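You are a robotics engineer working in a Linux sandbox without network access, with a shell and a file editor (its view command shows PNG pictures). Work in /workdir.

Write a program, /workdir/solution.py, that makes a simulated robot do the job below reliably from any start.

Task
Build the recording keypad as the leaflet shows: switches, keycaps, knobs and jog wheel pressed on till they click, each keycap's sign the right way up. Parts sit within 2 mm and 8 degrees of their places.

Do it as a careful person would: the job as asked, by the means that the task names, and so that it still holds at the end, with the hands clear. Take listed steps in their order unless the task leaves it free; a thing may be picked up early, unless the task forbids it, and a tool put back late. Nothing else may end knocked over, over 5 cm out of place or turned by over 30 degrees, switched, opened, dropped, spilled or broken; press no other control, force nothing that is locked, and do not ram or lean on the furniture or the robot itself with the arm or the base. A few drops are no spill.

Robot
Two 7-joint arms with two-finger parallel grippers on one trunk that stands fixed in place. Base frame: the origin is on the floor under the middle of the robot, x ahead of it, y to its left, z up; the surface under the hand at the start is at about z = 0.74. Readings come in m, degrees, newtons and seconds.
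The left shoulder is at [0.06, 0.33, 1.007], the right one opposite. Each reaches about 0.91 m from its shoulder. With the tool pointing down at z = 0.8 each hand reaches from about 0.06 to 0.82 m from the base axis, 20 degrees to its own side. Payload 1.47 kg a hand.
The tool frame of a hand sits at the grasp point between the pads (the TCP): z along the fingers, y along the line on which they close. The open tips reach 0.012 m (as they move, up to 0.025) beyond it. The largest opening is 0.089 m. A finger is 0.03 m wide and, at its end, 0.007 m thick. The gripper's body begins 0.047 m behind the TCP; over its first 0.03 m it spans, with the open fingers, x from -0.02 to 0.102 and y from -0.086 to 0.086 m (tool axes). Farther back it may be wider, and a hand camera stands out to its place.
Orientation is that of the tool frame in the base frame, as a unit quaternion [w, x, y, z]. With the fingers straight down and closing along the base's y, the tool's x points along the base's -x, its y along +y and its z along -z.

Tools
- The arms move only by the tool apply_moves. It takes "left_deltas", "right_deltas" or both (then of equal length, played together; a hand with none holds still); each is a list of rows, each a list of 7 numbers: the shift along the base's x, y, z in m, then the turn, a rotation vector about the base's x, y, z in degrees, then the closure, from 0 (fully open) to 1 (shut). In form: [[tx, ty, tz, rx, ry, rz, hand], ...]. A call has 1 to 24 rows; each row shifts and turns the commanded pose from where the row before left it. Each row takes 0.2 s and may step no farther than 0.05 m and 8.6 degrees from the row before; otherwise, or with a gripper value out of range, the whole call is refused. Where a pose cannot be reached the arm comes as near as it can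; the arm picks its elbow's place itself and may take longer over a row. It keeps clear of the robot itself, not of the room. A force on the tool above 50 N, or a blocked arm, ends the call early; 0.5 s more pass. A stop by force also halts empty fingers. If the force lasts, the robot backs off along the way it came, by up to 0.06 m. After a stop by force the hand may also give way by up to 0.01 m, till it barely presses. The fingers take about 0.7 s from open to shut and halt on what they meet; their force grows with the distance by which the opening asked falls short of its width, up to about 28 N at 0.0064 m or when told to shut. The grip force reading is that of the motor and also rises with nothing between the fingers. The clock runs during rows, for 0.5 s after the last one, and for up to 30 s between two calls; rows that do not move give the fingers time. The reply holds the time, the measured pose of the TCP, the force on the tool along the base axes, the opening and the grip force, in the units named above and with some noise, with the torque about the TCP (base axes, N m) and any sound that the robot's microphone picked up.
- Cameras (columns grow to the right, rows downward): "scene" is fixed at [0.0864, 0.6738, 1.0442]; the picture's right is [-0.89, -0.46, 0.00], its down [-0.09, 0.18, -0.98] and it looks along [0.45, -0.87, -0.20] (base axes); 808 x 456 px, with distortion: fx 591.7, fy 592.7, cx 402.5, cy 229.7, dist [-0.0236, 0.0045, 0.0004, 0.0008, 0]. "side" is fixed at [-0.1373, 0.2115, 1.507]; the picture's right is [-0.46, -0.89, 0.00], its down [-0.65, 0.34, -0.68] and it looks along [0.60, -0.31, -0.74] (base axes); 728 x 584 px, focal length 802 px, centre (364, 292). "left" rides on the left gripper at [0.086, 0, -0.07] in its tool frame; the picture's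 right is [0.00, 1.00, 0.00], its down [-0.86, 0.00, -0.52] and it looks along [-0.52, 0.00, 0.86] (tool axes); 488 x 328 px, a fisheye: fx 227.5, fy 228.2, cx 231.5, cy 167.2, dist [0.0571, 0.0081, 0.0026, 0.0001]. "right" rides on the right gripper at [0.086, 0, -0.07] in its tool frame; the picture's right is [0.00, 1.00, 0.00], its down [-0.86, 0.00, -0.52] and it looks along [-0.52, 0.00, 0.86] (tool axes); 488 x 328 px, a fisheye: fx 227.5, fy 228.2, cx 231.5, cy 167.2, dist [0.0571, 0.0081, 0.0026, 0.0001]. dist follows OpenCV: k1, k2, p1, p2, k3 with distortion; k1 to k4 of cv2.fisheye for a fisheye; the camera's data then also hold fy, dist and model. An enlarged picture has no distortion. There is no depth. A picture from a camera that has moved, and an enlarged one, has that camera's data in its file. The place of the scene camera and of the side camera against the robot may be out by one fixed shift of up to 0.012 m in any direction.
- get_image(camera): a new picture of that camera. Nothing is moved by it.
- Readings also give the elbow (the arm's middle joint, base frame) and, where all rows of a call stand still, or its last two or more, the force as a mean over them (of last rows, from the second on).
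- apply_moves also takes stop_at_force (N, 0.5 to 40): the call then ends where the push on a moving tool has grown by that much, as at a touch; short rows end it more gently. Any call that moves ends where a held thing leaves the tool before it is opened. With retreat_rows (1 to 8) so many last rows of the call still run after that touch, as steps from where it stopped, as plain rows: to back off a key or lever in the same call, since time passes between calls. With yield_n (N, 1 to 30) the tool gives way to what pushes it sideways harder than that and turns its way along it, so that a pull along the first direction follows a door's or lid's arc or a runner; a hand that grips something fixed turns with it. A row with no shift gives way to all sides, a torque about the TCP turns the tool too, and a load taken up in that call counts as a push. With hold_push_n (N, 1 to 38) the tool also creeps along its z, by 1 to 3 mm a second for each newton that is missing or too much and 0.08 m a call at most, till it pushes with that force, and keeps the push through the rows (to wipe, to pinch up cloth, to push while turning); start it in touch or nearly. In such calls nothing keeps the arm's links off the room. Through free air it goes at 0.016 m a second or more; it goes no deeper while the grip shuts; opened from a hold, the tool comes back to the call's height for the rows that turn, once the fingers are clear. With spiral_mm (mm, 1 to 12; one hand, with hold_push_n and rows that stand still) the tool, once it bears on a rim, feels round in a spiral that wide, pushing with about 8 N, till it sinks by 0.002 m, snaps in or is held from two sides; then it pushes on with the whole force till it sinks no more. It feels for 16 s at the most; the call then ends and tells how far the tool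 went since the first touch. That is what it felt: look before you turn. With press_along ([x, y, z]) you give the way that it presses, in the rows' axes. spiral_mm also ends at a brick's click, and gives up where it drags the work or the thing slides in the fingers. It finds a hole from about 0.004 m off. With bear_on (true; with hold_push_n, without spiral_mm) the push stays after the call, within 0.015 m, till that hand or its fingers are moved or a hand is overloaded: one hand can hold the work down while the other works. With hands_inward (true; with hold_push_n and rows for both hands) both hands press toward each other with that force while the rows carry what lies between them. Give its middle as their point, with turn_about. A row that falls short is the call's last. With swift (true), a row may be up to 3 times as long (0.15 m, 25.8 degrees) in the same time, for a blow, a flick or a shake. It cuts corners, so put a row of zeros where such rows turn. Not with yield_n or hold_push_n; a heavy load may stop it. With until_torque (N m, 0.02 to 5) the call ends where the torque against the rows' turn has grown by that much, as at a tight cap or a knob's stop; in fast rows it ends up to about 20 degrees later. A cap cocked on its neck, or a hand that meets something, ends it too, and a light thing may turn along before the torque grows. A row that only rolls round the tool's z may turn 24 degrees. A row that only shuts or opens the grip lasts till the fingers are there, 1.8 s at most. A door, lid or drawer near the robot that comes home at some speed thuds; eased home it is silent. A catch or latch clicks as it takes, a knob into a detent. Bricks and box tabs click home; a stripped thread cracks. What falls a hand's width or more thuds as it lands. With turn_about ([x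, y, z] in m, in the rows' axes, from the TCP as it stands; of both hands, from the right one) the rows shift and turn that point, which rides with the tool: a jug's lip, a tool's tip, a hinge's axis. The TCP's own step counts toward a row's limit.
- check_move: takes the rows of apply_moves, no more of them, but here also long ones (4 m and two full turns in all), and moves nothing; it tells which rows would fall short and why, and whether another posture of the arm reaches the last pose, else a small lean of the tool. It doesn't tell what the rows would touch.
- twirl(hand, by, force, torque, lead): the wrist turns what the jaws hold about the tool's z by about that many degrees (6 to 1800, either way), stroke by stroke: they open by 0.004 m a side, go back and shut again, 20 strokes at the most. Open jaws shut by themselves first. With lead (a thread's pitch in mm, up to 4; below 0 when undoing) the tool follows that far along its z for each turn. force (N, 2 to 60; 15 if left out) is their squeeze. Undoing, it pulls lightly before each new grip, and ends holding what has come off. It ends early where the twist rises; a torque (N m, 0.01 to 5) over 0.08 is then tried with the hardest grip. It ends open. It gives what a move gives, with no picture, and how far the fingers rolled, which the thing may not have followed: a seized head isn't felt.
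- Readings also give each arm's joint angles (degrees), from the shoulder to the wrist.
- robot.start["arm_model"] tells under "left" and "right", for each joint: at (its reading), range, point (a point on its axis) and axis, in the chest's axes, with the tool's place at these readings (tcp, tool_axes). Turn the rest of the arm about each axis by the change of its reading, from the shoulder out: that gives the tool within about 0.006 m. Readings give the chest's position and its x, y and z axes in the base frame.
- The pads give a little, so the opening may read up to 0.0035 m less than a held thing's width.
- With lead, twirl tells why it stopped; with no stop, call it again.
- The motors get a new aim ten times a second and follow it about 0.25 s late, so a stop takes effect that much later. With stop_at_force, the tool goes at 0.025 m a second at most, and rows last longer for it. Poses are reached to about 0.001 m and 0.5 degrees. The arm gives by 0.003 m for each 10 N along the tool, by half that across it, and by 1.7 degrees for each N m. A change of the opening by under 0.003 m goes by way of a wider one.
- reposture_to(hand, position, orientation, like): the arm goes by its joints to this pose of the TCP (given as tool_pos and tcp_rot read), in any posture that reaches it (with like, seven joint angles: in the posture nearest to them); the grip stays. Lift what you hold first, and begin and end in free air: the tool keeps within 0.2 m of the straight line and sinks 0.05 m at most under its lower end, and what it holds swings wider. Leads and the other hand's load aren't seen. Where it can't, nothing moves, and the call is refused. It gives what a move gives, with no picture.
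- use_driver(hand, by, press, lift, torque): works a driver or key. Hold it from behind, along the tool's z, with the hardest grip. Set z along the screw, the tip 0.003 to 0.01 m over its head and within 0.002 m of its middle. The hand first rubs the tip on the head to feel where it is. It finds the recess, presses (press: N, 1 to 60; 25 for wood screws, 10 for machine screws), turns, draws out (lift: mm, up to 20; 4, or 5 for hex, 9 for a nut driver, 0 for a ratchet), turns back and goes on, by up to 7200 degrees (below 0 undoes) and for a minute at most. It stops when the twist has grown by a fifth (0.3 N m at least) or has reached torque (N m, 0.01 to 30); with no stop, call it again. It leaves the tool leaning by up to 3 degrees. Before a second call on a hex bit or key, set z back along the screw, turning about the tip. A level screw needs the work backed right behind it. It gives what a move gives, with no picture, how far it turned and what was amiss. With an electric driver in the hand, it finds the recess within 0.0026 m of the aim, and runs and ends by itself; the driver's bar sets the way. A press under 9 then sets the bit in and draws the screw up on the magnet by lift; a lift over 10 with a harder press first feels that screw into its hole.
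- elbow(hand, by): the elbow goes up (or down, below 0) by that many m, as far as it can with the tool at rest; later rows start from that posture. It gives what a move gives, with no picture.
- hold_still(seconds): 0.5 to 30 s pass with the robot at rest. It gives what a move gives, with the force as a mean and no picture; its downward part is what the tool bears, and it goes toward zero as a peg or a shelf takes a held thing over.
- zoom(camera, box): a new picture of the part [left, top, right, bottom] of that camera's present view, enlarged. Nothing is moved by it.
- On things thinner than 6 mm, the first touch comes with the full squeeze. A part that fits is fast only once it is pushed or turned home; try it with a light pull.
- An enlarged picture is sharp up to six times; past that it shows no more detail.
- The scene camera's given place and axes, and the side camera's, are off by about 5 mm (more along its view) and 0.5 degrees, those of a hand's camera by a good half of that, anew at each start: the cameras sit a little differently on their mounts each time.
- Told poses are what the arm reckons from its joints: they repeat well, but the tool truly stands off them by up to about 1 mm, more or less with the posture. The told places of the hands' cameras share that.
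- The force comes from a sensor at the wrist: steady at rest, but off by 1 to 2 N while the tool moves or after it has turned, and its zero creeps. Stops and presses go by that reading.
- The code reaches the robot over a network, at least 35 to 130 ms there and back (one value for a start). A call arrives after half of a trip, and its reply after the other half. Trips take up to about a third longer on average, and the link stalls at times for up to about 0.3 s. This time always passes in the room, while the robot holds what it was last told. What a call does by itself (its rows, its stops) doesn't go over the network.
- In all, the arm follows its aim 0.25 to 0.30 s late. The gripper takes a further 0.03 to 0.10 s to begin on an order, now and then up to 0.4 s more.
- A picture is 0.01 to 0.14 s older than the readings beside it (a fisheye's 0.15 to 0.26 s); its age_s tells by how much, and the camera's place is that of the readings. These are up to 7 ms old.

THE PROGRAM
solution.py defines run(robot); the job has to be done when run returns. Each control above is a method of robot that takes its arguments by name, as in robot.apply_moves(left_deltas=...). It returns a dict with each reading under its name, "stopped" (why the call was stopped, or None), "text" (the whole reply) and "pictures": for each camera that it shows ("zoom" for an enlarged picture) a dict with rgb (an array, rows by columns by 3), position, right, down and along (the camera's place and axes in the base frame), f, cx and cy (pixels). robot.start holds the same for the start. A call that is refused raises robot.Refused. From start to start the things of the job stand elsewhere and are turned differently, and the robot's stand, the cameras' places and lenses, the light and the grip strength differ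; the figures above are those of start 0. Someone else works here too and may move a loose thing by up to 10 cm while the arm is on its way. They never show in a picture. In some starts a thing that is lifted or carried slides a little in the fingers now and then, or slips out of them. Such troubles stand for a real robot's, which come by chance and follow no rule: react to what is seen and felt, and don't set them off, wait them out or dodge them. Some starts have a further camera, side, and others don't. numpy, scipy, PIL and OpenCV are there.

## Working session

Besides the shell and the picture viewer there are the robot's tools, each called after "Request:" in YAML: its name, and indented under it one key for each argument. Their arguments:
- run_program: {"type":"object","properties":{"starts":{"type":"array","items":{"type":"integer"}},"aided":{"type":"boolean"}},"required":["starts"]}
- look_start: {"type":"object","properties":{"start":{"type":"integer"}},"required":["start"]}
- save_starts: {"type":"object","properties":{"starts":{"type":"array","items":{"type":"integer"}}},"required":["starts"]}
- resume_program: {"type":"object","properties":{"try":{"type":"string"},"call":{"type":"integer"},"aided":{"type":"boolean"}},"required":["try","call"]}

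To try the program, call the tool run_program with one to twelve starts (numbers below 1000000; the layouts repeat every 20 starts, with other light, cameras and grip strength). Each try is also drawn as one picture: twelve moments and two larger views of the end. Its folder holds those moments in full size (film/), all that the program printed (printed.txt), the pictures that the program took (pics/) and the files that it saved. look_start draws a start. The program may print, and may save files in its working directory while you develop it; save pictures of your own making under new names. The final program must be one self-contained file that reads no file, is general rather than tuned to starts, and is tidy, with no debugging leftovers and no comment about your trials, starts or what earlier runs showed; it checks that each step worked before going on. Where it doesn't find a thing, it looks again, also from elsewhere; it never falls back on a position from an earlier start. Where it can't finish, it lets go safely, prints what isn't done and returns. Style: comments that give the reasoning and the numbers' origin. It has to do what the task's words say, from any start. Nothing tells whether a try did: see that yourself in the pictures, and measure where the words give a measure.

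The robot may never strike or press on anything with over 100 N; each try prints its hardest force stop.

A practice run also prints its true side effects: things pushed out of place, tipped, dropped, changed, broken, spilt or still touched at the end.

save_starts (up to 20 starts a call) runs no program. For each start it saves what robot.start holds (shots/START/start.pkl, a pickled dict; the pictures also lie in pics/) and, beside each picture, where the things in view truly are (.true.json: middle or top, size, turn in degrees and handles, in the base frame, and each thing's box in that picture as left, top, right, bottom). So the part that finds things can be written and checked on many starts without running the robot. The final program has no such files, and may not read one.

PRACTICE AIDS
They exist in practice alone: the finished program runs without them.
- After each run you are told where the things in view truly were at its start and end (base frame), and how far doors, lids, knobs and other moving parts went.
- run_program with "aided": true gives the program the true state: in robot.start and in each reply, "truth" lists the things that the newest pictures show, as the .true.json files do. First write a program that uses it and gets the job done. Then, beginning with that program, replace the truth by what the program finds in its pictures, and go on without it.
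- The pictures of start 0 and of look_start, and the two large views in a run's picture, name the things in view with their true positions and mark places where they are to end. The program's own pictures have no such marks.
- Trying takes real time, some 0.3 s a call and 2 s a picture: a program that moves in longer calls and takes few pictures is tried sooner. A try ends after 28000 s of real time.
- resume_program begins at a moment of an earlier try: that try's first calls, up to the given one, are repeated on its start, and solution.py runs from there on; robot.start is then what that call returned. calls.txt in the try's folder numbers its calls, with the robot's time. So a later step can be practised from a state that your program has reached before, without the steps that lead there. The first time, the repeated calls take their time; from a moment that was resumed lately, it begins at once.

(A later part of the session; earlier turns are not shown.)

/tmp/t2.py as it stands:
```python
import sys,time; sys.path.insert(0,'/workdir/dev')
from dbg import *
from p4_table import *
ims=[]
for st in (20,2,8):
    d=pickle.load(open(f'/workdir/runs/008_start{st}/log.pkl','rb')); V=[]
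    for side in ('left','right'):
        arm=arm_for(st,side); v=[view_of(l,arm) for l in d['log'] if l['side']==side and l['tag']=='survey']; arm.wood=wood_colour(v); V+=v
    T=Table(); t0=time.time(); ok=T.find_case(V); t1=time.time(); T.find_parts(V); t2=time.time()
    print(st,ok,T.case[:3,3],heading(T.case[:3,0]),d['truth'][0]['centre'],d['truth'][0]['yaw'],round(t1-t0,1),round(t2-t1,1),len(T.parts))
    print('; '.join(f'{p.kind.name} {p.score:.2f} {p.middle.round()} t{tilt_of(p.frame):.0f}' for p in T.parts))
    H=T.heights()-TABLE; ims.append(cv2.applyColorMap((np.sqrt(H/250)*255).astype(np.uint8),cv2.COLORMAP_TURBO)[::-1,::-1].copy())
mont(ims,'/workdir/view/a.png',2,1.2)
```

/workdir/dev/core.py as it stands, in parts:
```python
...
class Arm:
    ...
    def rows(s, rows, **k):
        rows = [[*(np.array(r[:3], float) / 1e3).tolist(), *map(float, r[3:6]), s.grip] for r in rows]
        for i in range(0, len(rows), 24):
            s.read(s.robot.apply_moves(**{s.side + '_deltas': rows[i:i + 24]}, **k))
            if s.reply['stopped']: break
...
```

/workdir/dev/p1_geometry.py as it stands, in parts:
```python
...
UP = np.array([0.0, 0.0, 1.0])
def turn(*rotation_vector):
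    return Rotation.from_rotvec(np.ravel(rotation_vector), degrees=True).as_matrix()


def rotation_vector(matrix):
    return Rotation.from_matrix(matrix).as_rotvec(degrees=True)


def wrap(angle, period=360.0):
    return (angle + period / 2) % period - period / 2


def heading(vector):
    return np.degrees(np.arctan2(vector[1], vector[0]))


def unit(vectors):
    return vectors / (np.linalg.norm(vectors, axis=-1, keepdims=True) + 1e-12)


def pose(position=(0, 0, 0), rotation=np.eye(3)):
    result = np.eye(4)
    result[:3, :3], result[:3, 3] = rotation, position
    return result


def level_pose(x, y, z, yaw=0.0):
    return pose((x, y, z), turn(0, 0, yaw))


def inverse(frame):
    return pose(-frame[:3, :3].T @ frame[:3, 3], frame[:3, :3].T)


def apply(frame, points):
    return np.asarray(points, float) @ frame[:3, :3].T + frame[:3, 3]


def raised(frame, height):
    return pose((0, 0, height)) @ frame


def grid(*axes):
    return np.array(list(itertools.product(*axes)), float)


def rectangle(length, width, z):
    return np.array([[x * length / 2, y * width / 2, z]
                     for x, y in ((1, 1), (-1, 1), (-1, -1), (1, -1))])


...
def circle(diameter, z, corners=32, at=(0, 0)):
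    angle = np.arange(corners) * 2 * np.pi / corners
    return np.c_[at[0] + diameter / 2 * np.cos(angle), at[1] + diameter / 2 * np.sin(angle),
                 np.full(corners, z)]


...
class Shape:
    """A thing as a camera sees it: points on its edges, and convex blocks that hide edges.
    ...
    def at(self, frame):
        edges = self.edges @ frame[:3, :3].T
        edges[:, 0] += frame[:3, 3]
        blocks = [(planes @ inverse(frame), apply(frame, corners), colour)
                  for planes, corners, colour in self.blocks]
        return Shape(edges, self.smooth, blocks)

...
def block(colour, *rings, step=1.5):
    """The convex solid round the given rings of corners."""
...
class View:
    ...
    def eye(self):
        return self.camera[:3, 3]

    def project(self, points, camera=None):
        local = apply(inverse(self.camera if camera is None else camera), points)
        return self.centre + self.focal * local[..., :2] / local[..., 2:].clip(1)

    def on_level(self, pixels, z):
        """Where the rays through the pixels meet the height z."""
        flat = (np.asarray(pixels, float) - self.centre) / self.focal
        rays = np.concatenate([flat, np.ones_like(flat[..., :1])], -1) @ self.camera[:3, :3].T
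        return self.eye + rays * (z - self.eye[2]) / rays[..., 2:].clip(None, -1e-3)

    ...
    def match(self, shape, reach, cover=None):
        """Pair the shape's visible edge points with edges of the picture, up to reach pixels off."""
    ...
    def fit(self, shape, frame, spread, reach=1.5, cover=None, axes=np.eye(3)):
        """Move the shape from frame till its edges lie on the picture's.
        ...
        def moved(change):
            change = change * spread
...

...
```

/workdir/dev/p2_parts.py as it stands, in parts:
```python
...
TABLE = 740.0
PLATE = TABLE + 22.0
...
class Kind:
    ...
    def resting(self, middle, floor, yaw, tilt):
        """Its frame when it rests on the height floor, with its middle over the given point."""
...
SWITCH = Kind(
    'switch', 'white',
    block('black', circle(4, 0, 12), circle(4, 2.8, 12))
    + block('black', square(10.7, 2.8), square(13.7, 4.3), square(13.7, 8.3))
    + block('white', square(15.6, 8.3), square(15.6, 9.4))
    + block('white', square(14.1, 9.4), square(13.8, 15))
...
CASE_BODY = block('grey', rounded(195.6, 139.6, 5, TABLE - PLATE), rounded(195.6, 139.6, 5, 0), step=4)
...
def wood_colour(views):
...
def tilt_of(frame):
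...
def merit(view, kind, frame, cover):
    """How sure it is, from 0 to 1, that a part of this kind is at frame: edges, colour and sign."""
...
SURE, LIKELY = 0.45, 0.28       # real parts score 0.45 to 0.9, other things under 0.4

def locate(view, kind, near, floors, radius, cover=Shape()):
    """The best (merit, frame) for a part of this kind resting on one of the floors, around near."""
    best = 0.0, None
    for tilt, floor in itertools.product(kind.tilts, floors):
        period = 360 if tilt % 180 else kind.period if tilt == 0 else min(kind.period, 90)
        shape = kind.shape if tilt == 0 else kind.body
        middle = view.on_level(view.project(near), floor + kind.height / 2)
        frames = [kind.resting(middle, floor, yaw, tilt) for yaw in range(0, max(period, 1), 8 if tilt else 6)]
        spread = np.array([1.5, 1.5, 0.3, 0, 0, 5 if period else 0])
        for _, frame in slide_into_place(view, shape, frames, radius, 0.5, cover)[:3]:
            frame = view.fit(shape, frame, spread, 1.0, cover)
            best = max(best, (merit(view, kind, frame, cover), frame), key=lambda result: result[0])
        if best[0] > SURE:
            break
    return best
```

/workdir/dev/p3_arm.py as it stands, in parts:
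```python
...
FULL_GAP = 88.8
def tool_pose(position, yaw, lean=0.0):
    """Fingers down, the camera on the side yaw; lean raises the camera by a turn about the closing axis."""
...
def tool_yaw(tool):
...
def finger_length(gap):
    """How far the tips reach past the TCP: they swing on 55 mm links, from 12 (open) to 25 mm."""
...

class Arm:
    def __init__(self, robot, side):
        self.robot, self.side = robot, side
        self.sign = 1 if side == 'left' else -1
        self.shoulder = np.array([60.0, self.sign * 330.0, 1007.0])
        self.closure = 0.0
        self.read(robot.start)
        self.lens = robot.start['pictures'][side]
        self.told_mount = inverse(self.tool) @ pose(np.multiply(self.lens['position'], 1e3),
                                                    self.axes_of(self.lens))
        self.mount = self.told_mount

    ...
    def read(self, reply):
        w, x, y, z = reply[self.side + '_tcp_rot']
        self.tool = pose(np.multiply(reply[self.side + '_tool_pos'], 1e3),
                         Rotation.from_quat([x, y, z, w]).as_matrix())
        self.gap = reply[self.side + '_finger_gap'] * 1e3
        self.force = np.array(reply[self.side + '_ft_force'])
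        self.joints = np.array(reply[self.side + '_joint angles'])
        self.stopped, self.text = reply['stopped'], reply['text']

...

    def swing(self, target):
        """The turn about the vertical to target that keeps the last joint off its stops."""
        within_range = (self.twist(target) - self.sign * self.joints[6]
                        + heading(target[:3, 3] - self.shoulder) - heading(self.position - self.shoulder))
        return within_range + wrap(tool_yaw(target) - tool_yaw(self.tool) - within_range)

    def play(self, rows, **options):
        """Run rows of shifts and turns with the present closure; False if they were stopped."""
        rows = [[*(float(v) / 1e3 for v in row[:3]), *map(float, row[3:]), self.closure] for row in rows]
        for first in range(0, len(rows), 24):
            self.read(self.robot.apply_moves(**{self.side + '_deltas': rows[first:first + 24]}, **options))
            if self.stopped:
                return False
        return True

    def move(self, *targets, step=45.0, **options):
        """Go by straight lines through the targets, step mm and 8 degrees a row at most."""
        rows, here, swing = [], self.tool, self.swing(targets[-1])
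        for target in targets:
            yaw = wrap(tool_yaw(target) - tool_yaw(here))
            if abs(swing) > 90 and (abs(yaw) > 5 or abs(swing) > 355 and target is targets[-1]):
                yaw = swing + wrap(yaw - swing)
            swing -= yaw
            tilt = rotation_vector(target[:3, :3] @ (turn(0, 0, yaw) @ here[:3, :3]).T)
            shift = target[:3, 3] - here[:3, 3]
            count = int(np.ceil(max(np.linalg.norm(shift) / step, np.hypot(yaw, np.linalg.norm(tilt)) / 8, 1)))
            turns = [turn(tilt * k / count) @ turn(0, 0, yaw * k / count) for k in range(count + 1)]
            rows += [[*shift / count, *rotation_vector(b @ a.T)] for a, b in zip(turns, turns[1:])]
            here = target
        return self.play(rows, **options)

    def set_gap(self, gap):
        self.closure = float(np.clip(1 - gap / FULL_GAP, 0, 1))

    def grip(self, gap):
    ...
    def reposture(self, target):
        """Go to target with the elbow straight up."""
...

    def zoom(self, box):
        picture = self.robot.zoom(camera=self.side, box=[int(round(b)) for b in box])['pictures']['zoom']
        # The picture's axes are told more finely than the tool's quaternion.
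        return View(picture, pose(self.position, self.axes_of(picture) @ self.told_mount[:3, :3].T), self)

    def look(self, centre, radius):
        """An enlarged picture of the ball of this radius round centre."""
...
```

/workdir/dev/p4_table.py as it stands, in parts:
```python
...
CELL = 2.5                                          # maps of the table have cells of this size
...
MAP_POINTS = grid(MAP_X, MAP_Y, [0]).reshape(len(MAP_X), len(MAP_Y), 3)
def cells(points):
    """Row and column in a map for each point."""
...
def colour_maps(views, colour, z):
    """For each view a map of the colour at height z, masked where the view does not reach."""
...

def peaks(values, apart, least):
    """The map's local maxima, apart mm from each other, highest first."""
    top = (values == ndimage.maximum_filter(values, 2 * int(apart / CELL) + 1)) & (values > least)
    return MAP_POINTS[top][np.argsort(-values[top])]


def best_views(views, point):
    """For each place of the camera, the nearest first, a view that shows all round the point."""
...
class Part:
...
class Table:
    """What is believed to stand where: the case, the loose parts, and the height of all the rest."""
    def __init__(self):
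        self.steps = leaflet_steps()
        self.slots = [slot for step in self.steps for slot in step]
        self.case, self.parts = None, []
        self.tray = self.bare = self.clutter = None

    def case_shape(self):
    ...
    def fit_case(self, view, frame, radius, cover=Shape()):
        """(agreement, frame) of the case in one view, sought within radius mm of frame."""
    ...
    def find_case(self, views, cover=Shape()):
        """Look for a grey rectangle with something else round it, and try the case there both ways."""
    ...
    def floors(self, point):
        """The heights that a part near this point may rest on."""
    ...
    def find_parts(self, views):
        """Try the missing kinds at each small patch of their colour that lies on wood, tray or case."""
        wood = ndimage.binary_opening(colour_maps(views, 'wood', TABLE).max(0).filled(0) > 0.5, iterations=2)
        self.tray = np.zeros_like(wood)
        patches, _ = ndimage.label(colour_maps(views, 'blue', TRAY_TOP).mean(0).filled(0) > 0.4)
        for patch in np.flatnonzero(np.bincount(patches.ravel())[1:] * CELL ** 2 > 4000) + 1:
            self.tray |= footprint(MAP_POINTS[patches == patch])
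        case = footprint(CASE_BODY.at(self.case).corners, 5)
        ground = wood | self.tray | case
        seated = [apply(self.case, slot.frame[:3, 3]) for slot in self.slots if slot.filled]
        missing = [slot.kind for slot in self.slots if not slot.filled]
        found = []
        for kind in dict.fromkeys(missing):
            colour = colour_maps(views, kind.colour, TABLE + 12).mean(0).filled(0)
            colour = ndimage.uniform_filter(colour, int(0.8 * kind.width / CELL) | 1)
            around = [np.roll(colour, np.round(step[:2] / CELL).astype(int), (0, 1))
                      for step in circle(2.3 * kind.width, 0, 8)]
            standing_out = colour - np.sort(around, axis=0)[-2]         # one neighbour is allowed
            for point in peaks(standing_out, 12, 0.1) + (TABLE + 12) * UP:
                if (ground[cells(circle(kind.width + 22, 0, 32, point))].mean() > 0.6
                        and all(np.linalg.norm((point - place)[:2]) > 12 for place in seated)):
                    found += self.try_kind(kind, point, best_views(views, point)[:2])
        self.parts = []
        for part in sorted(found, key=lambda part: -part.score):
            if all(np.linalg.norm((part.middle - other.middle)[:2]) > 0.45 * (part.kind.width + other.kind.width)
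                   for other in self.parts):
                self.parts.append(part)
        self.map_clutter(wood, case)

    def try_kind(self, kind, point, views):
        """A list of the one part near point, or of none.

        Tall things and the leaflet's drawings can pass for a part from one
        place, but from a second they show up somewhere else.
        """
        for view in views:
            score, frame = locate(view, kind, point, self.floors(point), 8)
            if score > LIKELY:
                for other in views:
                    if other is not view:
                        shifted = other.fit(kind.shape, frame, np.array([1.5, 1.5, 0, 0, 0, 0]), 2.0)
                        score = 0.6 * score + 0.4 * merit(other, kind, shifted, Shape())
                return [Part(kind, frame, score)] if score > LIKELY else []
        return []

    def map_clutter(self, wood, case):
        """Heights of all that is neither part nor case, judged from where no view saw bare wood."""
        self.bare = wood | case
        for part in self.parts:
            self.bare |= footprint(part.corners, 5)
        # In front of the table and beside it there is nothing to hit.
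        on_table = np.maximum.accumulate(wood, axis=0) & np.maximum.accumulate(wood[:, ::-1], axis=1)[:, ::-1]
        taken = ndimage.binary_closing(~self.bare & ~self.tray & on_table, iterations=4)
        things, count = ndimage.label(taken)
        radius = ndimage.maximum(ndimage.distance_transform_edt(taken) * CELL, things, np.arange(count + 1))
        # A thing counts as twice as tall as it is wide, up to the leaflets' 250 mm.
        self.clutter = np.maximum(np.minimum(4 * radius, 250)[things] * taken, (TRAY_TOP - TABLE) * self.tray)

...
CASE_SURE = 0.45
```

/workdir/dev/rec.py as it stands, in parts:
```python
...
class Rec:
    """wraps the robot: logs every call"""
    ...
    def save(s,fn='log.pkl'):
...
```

View /workdir/view/a.png

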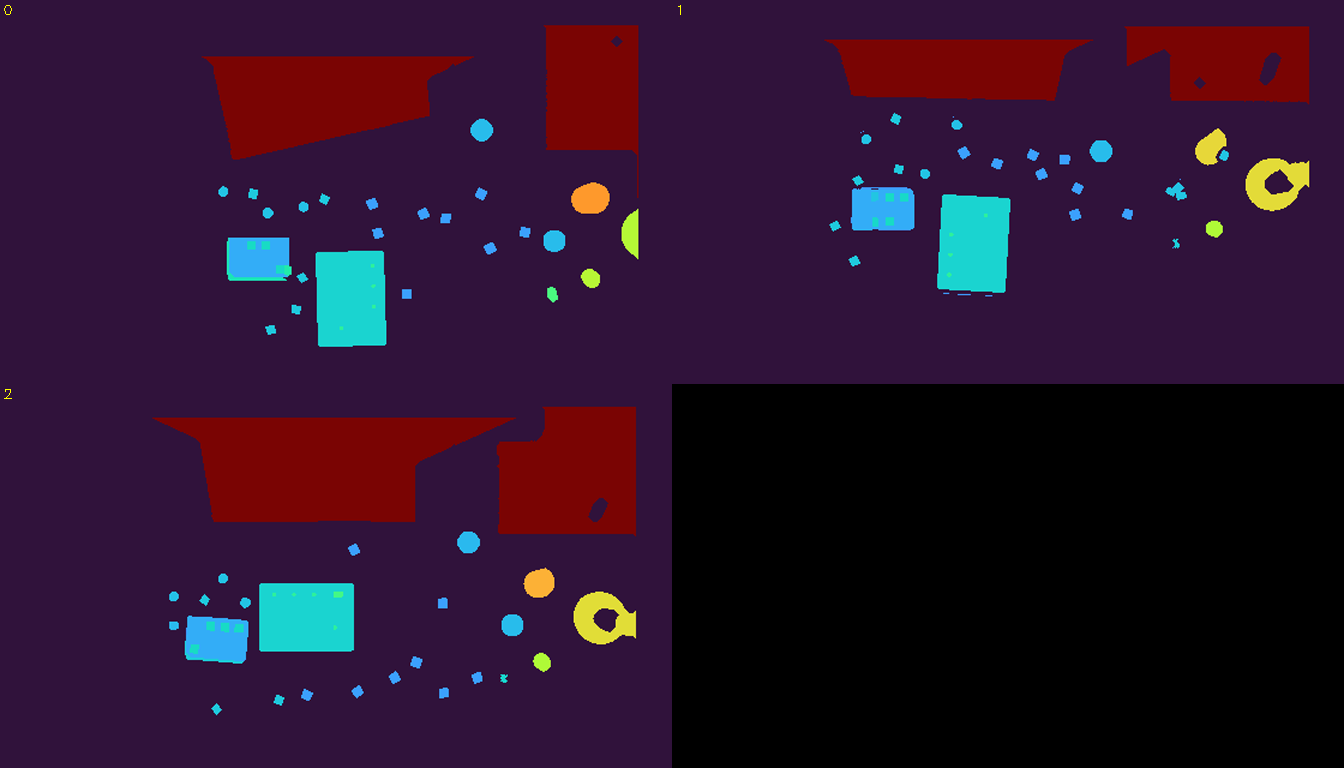

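```bash
cd /workdir; python - <<'E'
s=open('dev/p4_table.py').read()
old=s[s.index("        found = []\n        for kind in dict"):s.index("    def try_kind")]
new='''        places = []
        for kind in dict.fromkeys(missing):
            colour = colour_maps(views, kind.colour, TABLE + 12).mean(0).filled(0)
            colour = ndimage.uniform_filter(colour, int(0.8 * kind.width / CELL) | 1)
            around = [np.roll(colour, np.round(step[:2] / CELL).astype(int), (0, 1))
                      for step in circle(2.3 * kind.width, 0, 8)]
            standing_out = colour - np.sort(around, axis=0)[-2]         # one neighbour is allowed
            places += [(kind, point) for point in peaks(standing_out, 12, 0.1) + (TABLE + 12) * UP
                       if ground[cells(circle(kind.width + 22, 0, 32, point))].mean() > 0.6
                       and not near(point, seated, 12)
                       and not near(point, [place for other, place in self.mistaken if other is kind], 15)]
        # Most parts stand upright; the slower search for fallen ones is for what is missing then.
        found = [part for kind, point in places for part in self.try_kind(kind, point, views, kind.tilts[:1])]
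        sure = self.best_set([part for part in found if part.score > SURE], missing)
        for kind, point in places:
            if (sum(part.kind is kind for part in sure) < missing.count(kind)
                    and not near(point, [part.middle for part in sure], 10)):
                found += self.try_kind(kind, point, views, kind.tilts[1:])
        self.parts = self.best_set(found, missing)
        self.map_clutter(wood, case)

    @staticmethod
    def best_set(found, missing):
        """The surest finds that do not overlap, and no more of a kind than are missing."""
        parts = []
        for part in sorted(found, key=lambda part: -part.score):
            if (sum(other.kind is part.kind for other in parts) < missing.count(part.kind)
                    and not any(near(part.middle, [other.middle], 0.45 * (part.kind.width + other.kind.width))
                                for other in parts)):
                parts.append(part)
        return parts

'''
s=s.replace(old,new)
s=s.replace("def try_kind(self, kind, point, views):","def try_kind(self, kind, point, views, tilts):")
s=s.replace("""        for view in views:
            score, frame = locate(view, kind, point, self.floors(point), 8)""","""        views = best_views(views, point)[:2]
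        for view in views:
            score, frame = locate(view, kind, point, tilts, self.floors(point), 8)""")
s=s.replace("self.case, self.parts = None, []","self.case, self.parts = None, []\n        self.mistaken = []                  # (kind, place) where a close look showed no such part")
s=s.replace("def peaks(values","""def near(point, places, distance):
    return any(np.linalg.norm((point - place)[:2]) < distance for place in places)


def peaks(values""")
s=s.replace("taken = ndimage.binary_closing(~self.bare & ~self.tray & on_table, iterations=4)","taken = ndimage.binary_closing(~self.bare & ~self.tray & on_table, iterations=4)\n        taken = ndimage.binary_fill_holes(taken)        # the microphone's stem has the colour of wood")
open('dev/p4_table.py','w').write(s)
s=open('dev/p2_parts.py').read()
s=s.replace("def locate(view, kind, near, floors, radius, cover=Shape()):","def locate(view, kind, point, tilts, floors, radius, cover=Shape()):")
s=s.replace("resting on one of the floors, around near.","resting on one of the floors, around point.")
s=s.replace("itertools.product(kind.tilts, floors)","itertools.product(tilts, floors)").replace("view.on_level(view.project(near), floor","view.on_level(view.project(point), floor")
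s=s.replace("""        if best[0] > SURE:
            break
""","""        if best[0] > 0.6 and kind.period:       # a knob looks much the same upside down
            break
""")
open('dev/p2_parts.py','w').write(s)

s=open('dev/p3_arm.py').read()
old=s[s.index("    def move(self"):s.index("    def set_gap")]
new='''    def route(self, targets, step):
        """Poses from here on straight lines through the targets, at most step mm and 8 degrees apart."""
        poses, twist = [self.tool], self.sign * self.joints[6]
        for target in targets:
            here, shift = poses[-1], target[:3, 3] - poses[-1][:3, 3]
            # Of the two ways round, take the one that keeps the last joint off its stops.
            yaw = (self.twist(target) - twist
                   + wrap(heading(target[:3, 3] - self.shoulder) - heading(here[:3, 3] - self.shoulder)))
            direct = wrap(tool_yaw(target) - tool_yaw(here))
            yaw = direct if np.linalg.norm(shift[:2]) < 20 and abs(direct) < 10 else yaw + wrap(direct - yaw)
            twist += yaw - wrap(heading(target[:3, 3] - self.shoulder) - heading(here[:3, 3] - self.shoulder))
            tilt = rotation_vector(here[:3, :3].T @ turn(0, 0, -yaw) @ target[:3, :3])
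            count = int(np.ceil(max(np.linalg.norm(shift) / step, np.hypot(yaw, np.linalg.norm(tilt)) / 8, 1)))
            poses += [pose(here[:3, 3] + share * shift, turn(0, 0, share * yaw) @ here[:3, :3] @ turn(share * tilt))
                      for share in np.arange(1, count + 1) / count]
        return poses

    def move(self, *targets, step=45.0, **options):
        poses = self.route(targets, step)
        return self.play([[*(b - a)[:3, 3], *rotation_vector(b[:3, :3] @ a[:3, :3].T)]
                          for a, b in zip(poses, poses[1:])], **options)

    def go(self, *targets, step=45.0):
        """A move through free air, which has to arrive."""
        if not self.move(*targets, step=step):
            raise Trouble(self.stopped)
        if np.linalg.norm(self.position - targets[-1][:3, 3]) > 4:
            self.shunned.append(targets[-1])
            raise Trouble('the arm fell short')

    def steer(self, target):
        """Go exactly over target. The joints' friction leaves up to 1 mm, which repeats take out."""
        for _ in range(4):
            self.go(target)
            if np.linalg.norm((self.position - target[:3, 3])[:2]) < 0.3:
                break

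'''
s=s.replace(old,new)
old=s[s.index("    def swing(self"):s.index("    def play(self")]
s=s.replace(old,'')
s=s.replace("        self.closure = 0.0\n","        self.closure = 0.0\n        self.wood = None                    # the table's colour as this arm's camera renders it\n        self.shunned = []                   # poses that it has failed to reach\n")
s=s.replace("class Arm:\n",'''def fingers(gap):
    """The two fingers in the tool frame, drawn a little stout: pads 30 mm wide with a rib behind."""
    tip, shape = finger_length(gap), Shape()
    for side in (-1, 1):
        def slab(width, thickness, z):
            return rectangle(width, thickness, z) + [0, side * (gap + thickness) / 2, 0]
        shape += block('black', slab(31, 6.5, tip + 0.3), slab(31, 9, tip - 38), step=10)
        shape += block('black', slab(17, 12, tip - 7), slab(17, 30, tip - 60), step=10)
    return shape


def hand_points(gap):
    """Points over the hand's outside, in the tool frame, to test for room."""
    tip = finger_length(gap)
    half = np.concatenate([
        grid(np.linspace(-15, 15, 5), [gap / 2, gap / 2 + 6], [tip, tip - 12, tip - 24]),      # pads
        grid([-8, 8], [gap / 2 + 12], [tip - 8]), grid([-8, 8], [gap / 2 + 16], [tip - 25]),    # ribs
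        grid([-13, 13], [gap / 2 + 28], [tip - 45]), grid([-20, 0, 20], [25, 45, gap / 2 + 48], [-47]),
        grid(np.linspace(-20, 107, 9), [8, 25], [-46]), grid([107], [8, 25], [-70, -95]),       # body, camera
        grid([-62], [8, 25], [-85, -110, -135]), grid([-45, 0, 45], [15, 50], [-85, -135, -185, -235])])
    return np.r_[half, half * [1, -1, 1]]


class Trouble(Exception):
    """A step did not go as planned."""


class Arm:
''')
s=s.replace('''        self.stopped, self.text = reply['stopped'], reply['text']''','''        self.stopped = reply['stopped']
        self.clicked = any(line.startswith('heard') and ('snap' in line or 'click' in line)
                           for line in reply['text'].splitlines())''')
s=s.replace('''    def zoom(self, box):
''','''    def zoom(self, box):
        self.robot.hold_still(seconds=0.5) if False else None  # DEV
''') if False else s
open('dev/p3_arm.py','w').write(s)
E
cat > dev/p5_job.py <<'E'
from p3_arm import *  # DEV
from p4_table import *  # DEV
def note(*a): pass  # DEV

# ---------------------------------------------------------------------------
# Choosing how to move a part
# ---------------------------------------------------------------------------

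TRAVEL = TABLE + 57         # the lowest point of hand and load clears the finished keypad (41 mm) here
LEAN_LOW, LEAN_HIGH = -34, 62       # beyond these the camera or the wrist would touch the table
EASY = 6                    # a plan that costs more is weighed against moving the part first


def spins(period, step):
    return [level_pose(0, 0, 0, yaw) for yaw in range(0, 360, period or step)]


def lean_of(tool):
    return np.degrees(np.arctan2(tool[2, 0], -tool[2, 2]))


def lowest(frame, points):
    return apply(frame, points)[:, 2].min()


class Plan:
    """One arm takes a part at the tool pose pick, as held, and brings it to the frame goal."""

    def __init__(self, cost, arm, pick, held, goal, seating):
        self.cost, self.arm, self.pick, self.held, self.goal, self.seating = cost, arm, pick, held, goal, seating


class Planner:
    """Weighs the ways to bring one part to its slot, or a step nearer to it."""

    def __init__(self, table, arms, part, slot):
        self.table, self.arms, self.kind, self.slot = table, arms, part.kind, slot
        self.gap = self.kind.width + 10
        self.hand = hand_points(self.gap)
        self.heights = ndimage.maximum_filter(table.heights(without=part), 3)
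        self.beside_case = table.heights(without=part, case=False)
        self.spots = self.free_spots(part)
        self.costs = {}

    def free_spots(self, part):
        """The middles of the widest patches of bare table, within easy reach of both arms."""
        free = self.table.bare & (self.heights < TABLE + 1)
        room = ndimage.distance_transform_edt(free) * CELL
        x, y = MAP_POINTS[..., 0], MAP_POINTS[..., 1]
        reach = np.hypot(x - 60, abs(y) + 330)
        wide = [peaks(room * (x > 300) * (reach < limit) * (x < 600), 25, 0.5 * self.kind.width + 22)[:5]
                for limit in (680, 800)]
        here = [part.middle] * bool(lowest(part.frame, self.kind.body.corners) < TABLE + 2)
        return here + list(wide[0]) + list(wide[1])

    def strain(self, arm, tool, heights):
        """What speaks against this pose: the edge of the reach, the last joint's stops, things in the way."""
        key = arm.side, tool.round(1).tobytes(), id(heights)
        if key not in self.costs:
            reach, twist = np.linalg.norm((tool[:3, 3] - arm.shoulder)[:2]), abs(arm.twist(tool))
            # With the tool down the arm works from 235 to 720 mm from its shoulder, and the last
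            # joint to 175 degrees. A leaning tool passes a singularity unless it leans sideways.
            excess = [(reach - 680) / 12, (270 - reach) / 12, (twist - 130) / 8]
            if abs(lean_of(tool)) > 15:
                excess += [(reach - 620) / 20, (380 - reach) / 20, (twist - 100) / 5, (55 - twist) / 8]
            points = apply(tool, self.hand)
            hits = np.sum(heights[cells(points)] > np.maximum(points[:, 2], TABLE + 1))
            failed = sum(near(tool[:3, 3], [other[:3, 3]], 25) and abs(wrap(tool_yaw(tool) - tool_yaw(other))) < 40
                         for other in arm.shunned)
            self.costs[key] = np.sum(np.clip(excess, 0, None) ** 2) + 3 * hits + 30 * failed
        return self.costs[key]

    def cheapest(self, frame, holds, goals, seating=False, then=None):
        """The best Plan over the arms, holds and goals; then(goal) is the cost still to come."""
        best = Plan(np.inf, None, None, None, None, seating)
        to_come = [then(goal) if then else 0 for goal in goals]
        for arm, held in itertools.product(self.arms, holds):
            tool = inverse(held)
            pick = frame @ tool
            start = self.strain(arm, pick, self.heights) + arm.effort(pick)
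            for goal, later in zip(goals, to_come):
                put = goal @ tool
                # Keys stand 25 mm apart in their rows, so the fingers only fit between the rows.
                if start + later > best.cost or seating and self.kind.period and abs(put[:3, 1] @ self.table.case[:3, 1]) < 0.9:
                    continue
                cost = (start + later + self.strain(arm, put, self.beside_case if seating else self.heights)
                        + abs(arm.twist(put) - arm.twist(pick)) / 200 + np.linalg.norm((put - pick)[:2, 3]) / 1000)
                if cost < best.cost:
                    best = Plan(cost, arm, pick, held, goal, seating)
        return best

    def closing_frames(self, frame):
        """Turns of the part about its axis that leave y level, for the fingers to close along."""
        if 20 < tilt_of(frame) < 160:
            return [np.eye(4)]
        return spins(0, 90 if self.kind.period else 30)[:2 if self.kind.period else 6]

    def top_holds(self, frame):
        """The ways to hold the part from straight above, as its frame in the tool frame."""
        kind, middle = self.kind, apply(frame, self.kind.middle)
        floor = lowest(frame, kind.body.corners)
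        tips = floor + kind.hold if tilt_of(frame) < 20 else max(floor + 2, middle[2] - 5)
        if tilt_of(frame) < 20 and kind.sign:
            # The pads are 30 mm wide: they stay 3 mm farther from a keycap that is already on.
            middle = middle - frame[:3, 0] * sum(
                3 * np.sign(other.frame[0, 3] - self.slot.frame[0, 3]) for other in self.table.slots
                if other.filled and other.kind.sign and near(other.frame[:3, 3], [self.slot.frame[:3, 3]], 30))
        position = (*middle[:2], tips + finger_length(kind.width))
        return [inverse(tool_pose(position, heading((frame @ spin)[:3, 1]) + side)) @ frame
                for spin in self.closing_frames(frame) for side in (-90, 90)]

    def leaning_hold(self, frame, goal, yaw, lean):
        """The deepest hold at this lean that keeps the pads' corners off the floor, here and at goal."""
        kind = self.kind
        in_tool = tool_pose((0, 0, 0), yaw, lean)[:3, :3].T @ frame[:3, :3]
        corners = grid([-15, 15], [0], [finger_length(kind.width)])
        fall = 0 if kind is SWITCH else 2           # only a switch topples if it is let fall a little
        for depth, aside in grid(np.arange(-4, 12, 0.5), sorted(np.arange(-10, 10.1, 0.5), key=abs)):
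            held = pose((aside, 0, corners[0, 2] + depth), in_tool) @ pose(-kind.middle)
            if all(lowest(there @ inverse(held), corners) > lowest(there, kind.body.corners) + margin
                   for there, margin in ((frame, 0.7), (goal, 0.7 - fall))):
                break
        return held

    def righting(self, frame):
        """Turn a fallen part toward upright: take it with the hand leaning one way, put it down the other."""
        tilt = tilt_of(frame)
        next_tilt = min(rest for rest in self.kind.tilts if rest > tilt - 102 and rest != 41)
        swing = min(tilt - next_tilt, LEAN_HIGH - LEAN_LOW)
        low = max(LEAN_LOW, -swing / 2)
        plans = []
        for spin in self.closing_frames(frame):
            for turned in {False, tilt > 160}:
                start = frame @ spin @ level_pose(0, 0, 0, 180 * turned)
                yaw = heading(start[:3, 1]) - 90
                sample = self.kind.resting((0, 0), TABLE, yaw, tilt - swing)
                holds = [self.leaning_hold(start, sample, yaw, low),
                         self.leaning_hold(start, sample, yaw + 180, low + swing)]
                goals = [self.kind.resting(spot, TABLE, goal_yaw, tilt - swing)
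                         for spot in self.spots for goal_yaw in range(0, 360, 20)]
                plans.append(self.cheapest(start, holds, goals))
        return min(plans, key=lambda plan: plan.cost)

    def direct(self, frame):
        if tilt_of(frame) > 20:
            return self.righting(frame)
        goals = [self.table.case @ self.slot.frame @ spin for spin in spins(self.kind.period, 30)]
        return self.cheapest(frame, self.top_holds(frame), goals, seating=True)

    def best(self, frame):
        """Straight on if that is easy; else it may be better to put the part elsewhere first."""
        plan = self.direct(frame)
        if plan.cost < EASY:
            return plan
        round_part = not self.kind.period and tilt_of(frame) < 20
        middle = apply(frame, self.kind.middle)
        level = pose((0, 0, TABLE - lowest(frame, self.kind.body.corners))) @ pose((*-middle[:2], 0)) @ frame
        goals = [level_pose(*spot[:2], 0, yaw) @ level for spot in self.spots
                 for yaw in range(0, 360, 90 if round_part else 45)]
        shift = self.cheapest(frame, self.top_holds(frame), goals, then=lambda goal: 3 + self.direct(goal).cost)
        return min(plan, shift, key=lambda plan: plan.cost)


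# ---------------------------------------------------------------------------
# The job
# ---------------------------------------------------------------------------

class Job:
    def __init__(self, robot):
        self.robot, self.table = robot, Table()
        self.arms = [Arm(robot, 'right'), Arm(robot, 'left')]
        self.surveys = 0

    # -- Getting about ------------------------------------------------------

    def travel(self, arm, target, load=np.zeros((0, 3))):
        """Go to target by the lowest, straightest way that clears the clutter. load: points in the tool frame."""
        for other in self.arms:
            if other is not arm:
                self.park(other)
        arm.parked = False
        points = np.r_[hand_points(arm.gap), load]
        heights = TABLE + ndimage.maximum_filter(self.table.clutter, 17)      # rows are up to 45 mm long
        ways = []
        for extra, via_x in itertools.product((0, 40, 100, 200), (None, 420, 330)):
            ends = [raised(end, max(0, TRAVEL + extra - lowest(end, points))) for end in (arm.tool, target)]
            via = [] if via_x is None else [pose((via_x, *(ends[0] + ends[1])[1:3, 3] / 2), ends[0][:3, :3])]
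            way = [ends[0], *via, ends[1], target]
            way = [b for a, b in zip([arm.tool] + way, way) if not np.allclose(a, b, atol=0.02) or b is target]
            poses = np.array(arm.route(way, 45))
            swept = np.einsum('nij,kj->nki', poses[:, :3, :3], points) + poses[:, None, :3, 3]
            cramped = np.sum(np.linalg.norm(poses[:, :2, 3] - arm.shoulder[:2], axis=1) < 240)
            hits = np.sum(heights[cells(swept)] > np.maximum(swept[..., 2], TABLE + 45))
            ways.append((hits + 20 * cramped + 2 * len(poses) + extra / 10, way))
        arm.go(*min(ways, key=lambda way: way[0])[1], step=30 if len(load) else 45)

    def park(self, arm):
        """High beside the table, out of the other arm's way, with the elbow up again."""
        if not arm.parked:
            arm.move(raised(arm.tool, max(0, 1050 - arm.position[2])))
            arm.reposture(tool_pose((300, arm.sign * 520, 1070), -arm.sign * 70))
            arm.parked = True

    # -- Looking ------------------------------------------------------------

    def survey_views(self):
        """Pictures of the whole table. Each survey stands a little elsewhere, to see past other things."""
        x, aside = ((500, 0), (440, 60), (560, -50))[self.surveys % 3]
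        self.surveys += 1
        views = []
        for arm in self.arms:
            for other in self.arms:
                self.park(other)
            arm.parked = False
            own = []
            for y in (466, 276, 86):
                # The camera looks outward; the two boxes cover all that the fingers leave free.
                arm.move(tool_pose((x, arm.sign * (y + aside), 1050), -arm.sign * 90))
                own += [arm.zoom(box) for box in ((85, 10, 240, 175), (223, 10, 378, 175))]
            arm.wood = wood_colour(own)
            views += own
        return views

    def survey(self):
        for _ in range(3):
            views = self.survey_views()
            if self.table.find_case(views):
                self.table.find_parts(views)
                if not all(arm.calibrated for arm in self.arms):
                    for arm in self.arms[::-1]:
                        self.calibrate(arm)
                    self.table.find_case(views)
                    self.table.find_parts(views)
                note('survey', self.table.case[:3, 3], heading(self.table.case[:3, 0]), [(p.kind.name, round(float(p.score), 2), p.middle.round(), round(tilt_of(p.frame))) for p in self.table.parts])  # DEV
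                return
        raise Trouble('the case was not found')

    def calibrate(self, arm):
        """Find how the camera really sits on the hand, from the case seen at four turns of the wrist."""
        centre = apply(self.table.case, [-35, -10, 0])
        outward = (centre - arm.shoulder) * [1, 1, 0]
        over = centre - unit(outward) * (np.linalg.norm(outward) - np.clip(np.linalg.norm(outward), 300, 660))
        shape, sights = self.table.case_shape(), []
        for twist, height in ((-135, 100), (-45, 150), (45, 100), (135, 130)):
            self.travel(arm, tool_pose(over + height * UP, heading(outward) + arm.sign * twist))
            view = arm.look(centre, 70)
            score, frame = self.table.fit_case(view, self.table.case, 20)
            note('calib', round(score, 2), frame[:3, 3])  # DEV
            if score > CASE_SURE:
                points, *edges = view.match(shape.at(frame), 2)
                sights.append((view, apply(inverse(frame), points), *edges))

        def misses(guess):
            mount = arm.told_mount @ pose(guess[:3], turn(guess[3:6]))
            case = level_pose(guess[6], guess[7], 0) @ self.table.case @ level_pose(0, 0, 0, guess[8])
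            # Priors: the mount is good to 5 mm and 0.4 degrees, each told pose to 0.25 mm and 0.05.
            slips = guess[9:].reshape(-1, 6)
            result = [guess[:3] / 5, guess[3:6] / 0.4, (slips / np.repeat([0.25, 0.05], 3)).ravel()]
            for (view, points, found, across, weight), slip in zip(sights, slips):
                pixels = view.project(apply(case, points), view.tool @ pose(slip[:3], turn(slip[3:])) @ mount)
                result.append(((pixels - found) * across).sum(1) * weight)
            return np.concatenate(result)

        best = least_squares(misses, np.zeros(9 + 6 * len(sights)), loss='soft_l1').x
        note('mount', arm.side, best[:9], abs(best[9:]).max())  # DEV
        if len(sights) < 3 or abs(best[9:]).max() > 1.5:
            raise Trouble('the views of the case do not agree')
        arm.mount, arm.calibrated = arm.told_mount @ pose(best[:3], turn(best[3:6])), True

    def inspect(self, arm, part, yaw):
        """Look at a loose part from close above, and put its frame right."""
        kind = part.kind
        arm.set_gap(kind.width + 10)
        self.travel(arm, tool_pose((*part.middle[:2], TRAVEL + 33), yaw))
        view = arm.look(part.middle, 0.6 * kind.width + 20)
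        score, frame = locate(view, kind, part.middle, kind.tilts, self.table.floors(part.middle), 14,
                              fingers(arm.gap).at(view.tool))
        note('inspect', kind.name, round(float(score), 2), None if frame is None else (apply(frame, kind.middle), round(heading(frame[:3, 0]), 1), round(tilt_of(frame))))  # DEV
        if score < SURE:
            self.table.parts.remove(part)
            self.table.mistaken += [(kind, part.middle)] * (part.score < SURE)
            raise Trouble(f'the {kind.name} is not where it was seen')
        part.frame, part.score = frame, score

    def check_hold(self, arm, kind, held):
        """The part's frame in the hand. The pads fix all but a slide and a turn in their own plane."""
        view = arm.look(apply(arm.tool @ held, kind.middle), 0.6 * kind.width + 9)
        cover = fingers(arm.gap).at(view.tool)
        shape = (kind.shape if tilt_of(view.tool @ held) < 45 else kind.body).at(pose(-kind.middle))
        middle = held @ pose(kind.middle)
        fits = []
        for slide, pitch in itertools.product((0, 3, 6), (0, -12, 12, -25, 25)):
            frame = view.tool @ pose(middle[:3, 3] + slide * UP, turn(0, pitch, 0) @ middle[:3, :3])
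            spread = np.array([1.5, 0.2, 0.7 if fits == [] else 2, 0.3, 1.5 if fits == [] else 6, 0.4])
            frame = view.fit(shape, frame, spread, 2.0, cover, view.tool[:3, :3]) @ pose(-kind.middle)
            fits.append((merit(view, kind, frame, cover), frame))
            if fits[0][0] > 0.62:
                break
        score, frame = max(fits, key=lambda fit: fit[0])
        change = inverse(view.tool) @ frame @ pose(kind.middle)
        note('hold', kind.name, round(float(score), 2), round(float(fits[0][0]), 2), change[:3, 3] - middle[:3, 3], rotation_vector(change[:3, :3] @ middle[:3, :3].T), 'gap', arm.gap)  # DEV
        if score < LIKELY:
            raise Trouble(f'the {kind.name} is not in the fingers as expected')
        return inverse(view.tool) @ frame

    def sight_case(self, arm, slot, load=Shape()):
        """The case's frame as this arm sees it from where it is, looking wider if it has been moved."""
        view = arm.look(apply(self.table.case, slot.frame[:3, 3]), 65)
        cover = (fingers(arm.gap) + load).at(view.tool)
        score, frame = self.table.fit_case(view, self.table.case, 0, cover)
        if score < CASE_SURE:
            score, frame = self.table.fit_case(view, self.table.case, 10, cover)
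        note('case', round(score, 2), frame[:3, 3], round(heading(frame[:3, 0]), 2))  # DEV
        if score < CASE_SURE:
            raise Trouble('the case is not where it was')
        self.table.case = level_pose(*frame[:2, 3], PLATE, heading(frame[:3, 0]))
        return raised(self.table.case, frame[2, 3] - PLATE), view, cover

    # -- Handling -----------------------------------------------------------

    def pick_up(self, plan, part):
        """Grip the part, and return its frame in the tool frame."""
        arm, kind = plan.arm, part.kind
        self.travel(arm, raised(plan.pick, max(22, TRAVEL - lowest(plan.pick, hand_points(arm.gap)))))
        arm.go(raised(plan.pick, 22))
        if not arm.move(plan.pick, step=5, stop_at_force=4):
            arm.shunned.append(plan.pick)
            raise Trouble('the hand touched something on its way down')
        arm.grip(0)
        note('grip', arm.gap, arm.position - plan.pick[:3, 3], arm.joints)  # DEV
        self.table.parts.remove(part)
        # A switch reads 15.6 mm where the pads have its flange.
        if not kind.width - 1 < arm.gap < kind.width + 2:
            raise Trouble(f'the fingers did not close on the {kind.name}')
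        held = plan.held.copy()
        held[[0, 2], 3] = (inverse(arm.tool) @ plan.pick @ plan.held)[[0, 2], 3]
        arm.load = kind, held
        return held

    def let_go(self, arm):
        """Open a little, and rise clear."""
        arm.load = None
        arm.grip(min(arm.gap + 8, FULL_GAP))
        arm.go(raised(arm.tool, max(0, TRAVEL - lowest(arm.tool, hand_points(arm.gap)))))

    def set_down(self, arm, kind, held, goal):
        """Put the held part on the table at goal."""
        load = apply(held, kind.body.corners)
        self.travel(arm, raised(goal @ inverse(held), TRAVEL - TABLE), load)
        held = self.check_hold(arm, kind, held)
        put = goal @ inverse(held)
        middle = apply(held, kind.middle)
        lean = np.clip(lean_of(put), LEAN_LOW - 2, LEAN_HIGH + 2)
        put = tool_pose(apply(put, middle), tool_yaw(put), lean) @ pose(-middle)
        points = np.r_[apply(held, kind.body.corners), hand_points(arm.gap)]
        put = raised(put, TABLE - lowest(put, points))
        arm.go(raised(put, 6))
        arm.move(raised(put, -1.5), step=1.0, stop_at_force=1.5)
        note('down', arm.position - put[:3, 3], round(lean), arm.force, arm.stopped)  # DEV
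        self.table.parts.append(Part(kind, put @ held, 1.0))
        self.let_go(arm)

    def seat(self, arm, slot, held, goal):
        """Press the held part into its slot till it clicks."""
        kind = slot.kind
        on_case = inverse(self.table.case) @ goal
        # It begins to engage this far above its seat: the hole's rim, the stem's or the shaft's top.
        engages = 8.3 if kind is SWITCH else 3.0 if kind.sign else 11.9
        for attempt in range(4):
            hover = raised(self.table.case @ on_case, TRAVEL - PLATE - kind.seat) @ inverse(held)
            self.travel(arm, hover, apply(held, kind.body.corners))
            held = self.check_hold(arm, kind, held)
            arm.load = kind, held
            case, _, _ = self.sight_case(arm, slot, kind.body.at(held))
            put = case @ on_case @ inverse(held)
            if lowest(put, hand_points(arm.gap)) < case[2, 3] + 0.5 or abs(held[0, 3]) > 5.5 or abs(lean_of(put)) > 12:
                raise Trouble(f'the {kind.name} has slid too far in the fingers')
            arm.steer(raised(put, engages + 3))
            note('over', arm.position - put[:3, 3])  # DEV
            if attempt < 2:
                arm.move(raised(put, -2.5), step=2.5, stop_at_force=9)
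            else:
                arm.play([np.zeros(6)], hold_push_n=12, spiral_mm=3)
            clicked = arm.clicked
            note('press', clicked, arm.position - put[:3, 3], arm.force, arm.stopped)  # DEV
            if not clicked and arm.position[2] < put[2, 3] + 2:
                arm.move(raised(arm.tool, -5), step=1.0, stop_at_force=12)
                clicked = arm.clicked
                note('press more', clicked, arm.position - put[:3, 3], arm.force, arm.stopped)  # DEV
            if clicked:
                slot.filled = True
                self.let_go(arm)
                return
            arm.go(raised(arm.tool, engages + 6), step=5)
        raise Trouble(f'the {kind.name} does not go in')

    def is_home(self, view, case, slot, cover):
        """Whether the view shows the slot's part within 1 mm and 4 degrees of its seat."""
        seat = case @ slot.frame
        cover = sum((other.kind.body.at(case @ other.frame) for other in self.table.slots
                     if other.filled and other is not slot and other.under is not slot), cover + CASE_BODY.at(case))
        frame = view.fit(slot.kind.shape, seat, np.array([1, 1, 0.3, 0, 0, 3 if slot.kind.period else 0]), 1.0, cover)
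        score, off = merit(view, slot.kind, frame, cover), inverse(seat) @ frame
        note('home', slot.kind.name, round(float(score), 2), off[:3, 3], round(heading(off[:3, 0]), 1))  # DEV
        return score > LIKELY and np.linalg.norm(off[:3, 3]) < 1 and abs(heading(off[:3, 0])) < 4

    def advance(self, part, slot):
        """Bring the part into its slot, or one move nearer to it."""
        plan = Planner(self.table, self.arms, part, slot).best(part.frame)
        for _ in range(2):
            arm = plan.arm
            self.inspect(arm, part, tool_yaw(plan.pick))
            plan = Planner(self.table, self.arms, part, slot).best(part.frame)
            if plan.arm is arm:
                break
        note('plan', plan.arm.side, round(plan.cost, 1), plan.seating, plan.pick[:3, 3], round(plan.arm.twist(plan.pick)), round(lean_of(plan.pick)), plan.goal[:3, 3], round(plan.arm.twist(plan.goal @ inverse(plan.held))), apply(plan.held, part.kind.middle))  # DEV
        held = self.pick_up(plan, part)
        if plan.seating:
            self.seat(plan.arm, slot, held, plan.goal)
            case, view, cover = self.sight_case(plan.arm, slot)
            self.is_home(view, case, slot, cover)
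        else:
            self.set_down(plan.arm, part.kind, held, plan.goal)

    def recover(self):
        """Leave the hands empty and clear, setting down what they hold."""
        for arm in self.arms:
            if arm.load and arm.gap > arm.load[0].width - 2:
                kind, held = arm.load
                part = Part(kind, arm.tool @ held, 1.0)
                planner = Planner(self.table, [arm], part, None)
                goals = [kind.resting(spot, TABLE, yaw, 0) for spot in planner.spots for yaw in range(0, 360, 30)]
                self.set_down(arm, kind, held, planner.cheapest(part.frame, [held], goals).goal)
            elif not arm.parked:
                self.let_go(arm)

    def fill(self, slot):
        surveys = 0
        for _ in range(12):
            parts = [part for part in self.table.parts if part.kind is slot.kind]
            try:
                if parts:
                    self.advance(min(parts, key=lambda part: tilt_of(part.frame) > 20), slot)
                elif surveys < 4:
                    surveys += 1
                    self.survey()
                else:
                    return
            except Trouble as trouble:
                note('TROUBLE', trouble)  # DEV
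                self.recover()
            if slot.filled:
                return

    def build(self):
        for step in self.table.steps:
            for slot in step:
                if slot.under is None or slot.under.filled:
                    self.fill(slot)
        for arm in self.arms:
            self.park(arm)


def run(robot):
    job = Job(robot)
    job.build()
    print('not done:', [slot.kind.name for slot in job.table.slots if not slot.filled])
E
python - <<'E'
s=open('/workdir/dev/p3_arm.py').read()
s=s.replace("        self.shunned = [] ","        self.load = None                    # (kind, frame in the tool frame) of what it holds\n        self.parked = self.calibrated = False\n        self.shunned = [] ")
s=s.replace("    def play(self",'''    def effort(self, tool):
        """A small cost for the time it takes to get there, so that needless turns and changes of arm are left out."""
        return 1.5 if self.parked else abs(self.twist(tool) - self.twist(self.tool)) / 200

    def play(self''')
open('/workdir/dev/p3_arm.py','w').write(s)
E
cat > dev/runner.py <<'E'
import sys,time,traceback,shutil,os
sys.path.insert(0,'/workdir/dev')
import numpy as np
import p5_job as J
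from rec import *
np.set_printoptions(suppress=True,precision=2,linewidth=300)
def run(robot,body=None):
    robot=Rec(robot); f=open('notes.txt','w')
    def note(*a):
        t=[c['reply']['time_s'] for c in robot.log[-6:] if 'time_s' in c['reply']]
        f.write(f"{len(robot.log)} t{t[-1] if t else 0:.0f} "+' '.join(str(x) for x in a).replace('np.float64','').replace('array','')[:1500]+'\n'); f.flush()
    J.note=note
    try: (body or J.run)(robot)
    except Exception: traceback.print_exc()
    finally: robot.save(); print('real',round(time.time()-robot.t0))
E
cat > solution.py <<'E'
import sys
sys.path.insert(0,'/workdir/dev')
from runner import run
E
timeout 300 python /tmp/t2.py | sed -E 's/ \[[^]]*\] t0//g' | cut -c1-700; python -c "
import sys; sys.path.insert(0,'dev'); import runner"
```

```text
20 True [325.64 -32.64 762.  ] -178.7375143900597 [0.326, -0.034, 0.757] -179.0 1.0 9.7 20
red keycap 0.76; green keycap 0.76; purple keycap 0.76; blue keycap 0.70; black keycap 0.69; orange keycap 0.66; jog wheel 0.61; teal knob 0.60; white keycap 0.57; switch 0.57; gold knob 0.57; yellow keycap 0.57; switch 0.54; switch 0.53; switch 0.52; switch 0.52; switch 0.51; pink knob 0.51; switch 0.50; switch 0.49
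2 True [441.64  70.61 762.  ] -2.981978491292574 [0.441, 0.071, 0.757] -3.0 0.9 10.6 20
green keycap 0.82; purple keycap 0.80; red keycap 0.79; black keycap 0.76; blue keycap 0.75; white keycap 0.72; gold knob 0.72; teal knob 0.71; orange keycap 0.70; pink knob 0.63; yellow keycap 0.63; jog wheel 0.62; switch 0.57; switch 0.57; switch 0.54; switch 0.51; switch 0.50; switch 0.49; switch 0.48; switch 0.48
8 True [463.    60.15 762.  ] -89.89246391440895 [0.462, 0.06, 0.757] -90.0 0.8 18.1 20
red keycap 0.74; purple keycap 0.73; teal knob 0.67; white keycap 0.65; green keycap 0.62; yellow keycap 0.62; blue keycap 0.61; switch 0.58; switch 0.57; orange keycap 0.57; jog wheel 0.55; black keycap 0.54; switch 0.54; pink knob 0.53; switch 0.51; switch 0.51 [445. 336. 748.] t99; switch 0.49; switch 0.49; gold knob 0.48; switch 0.43
```

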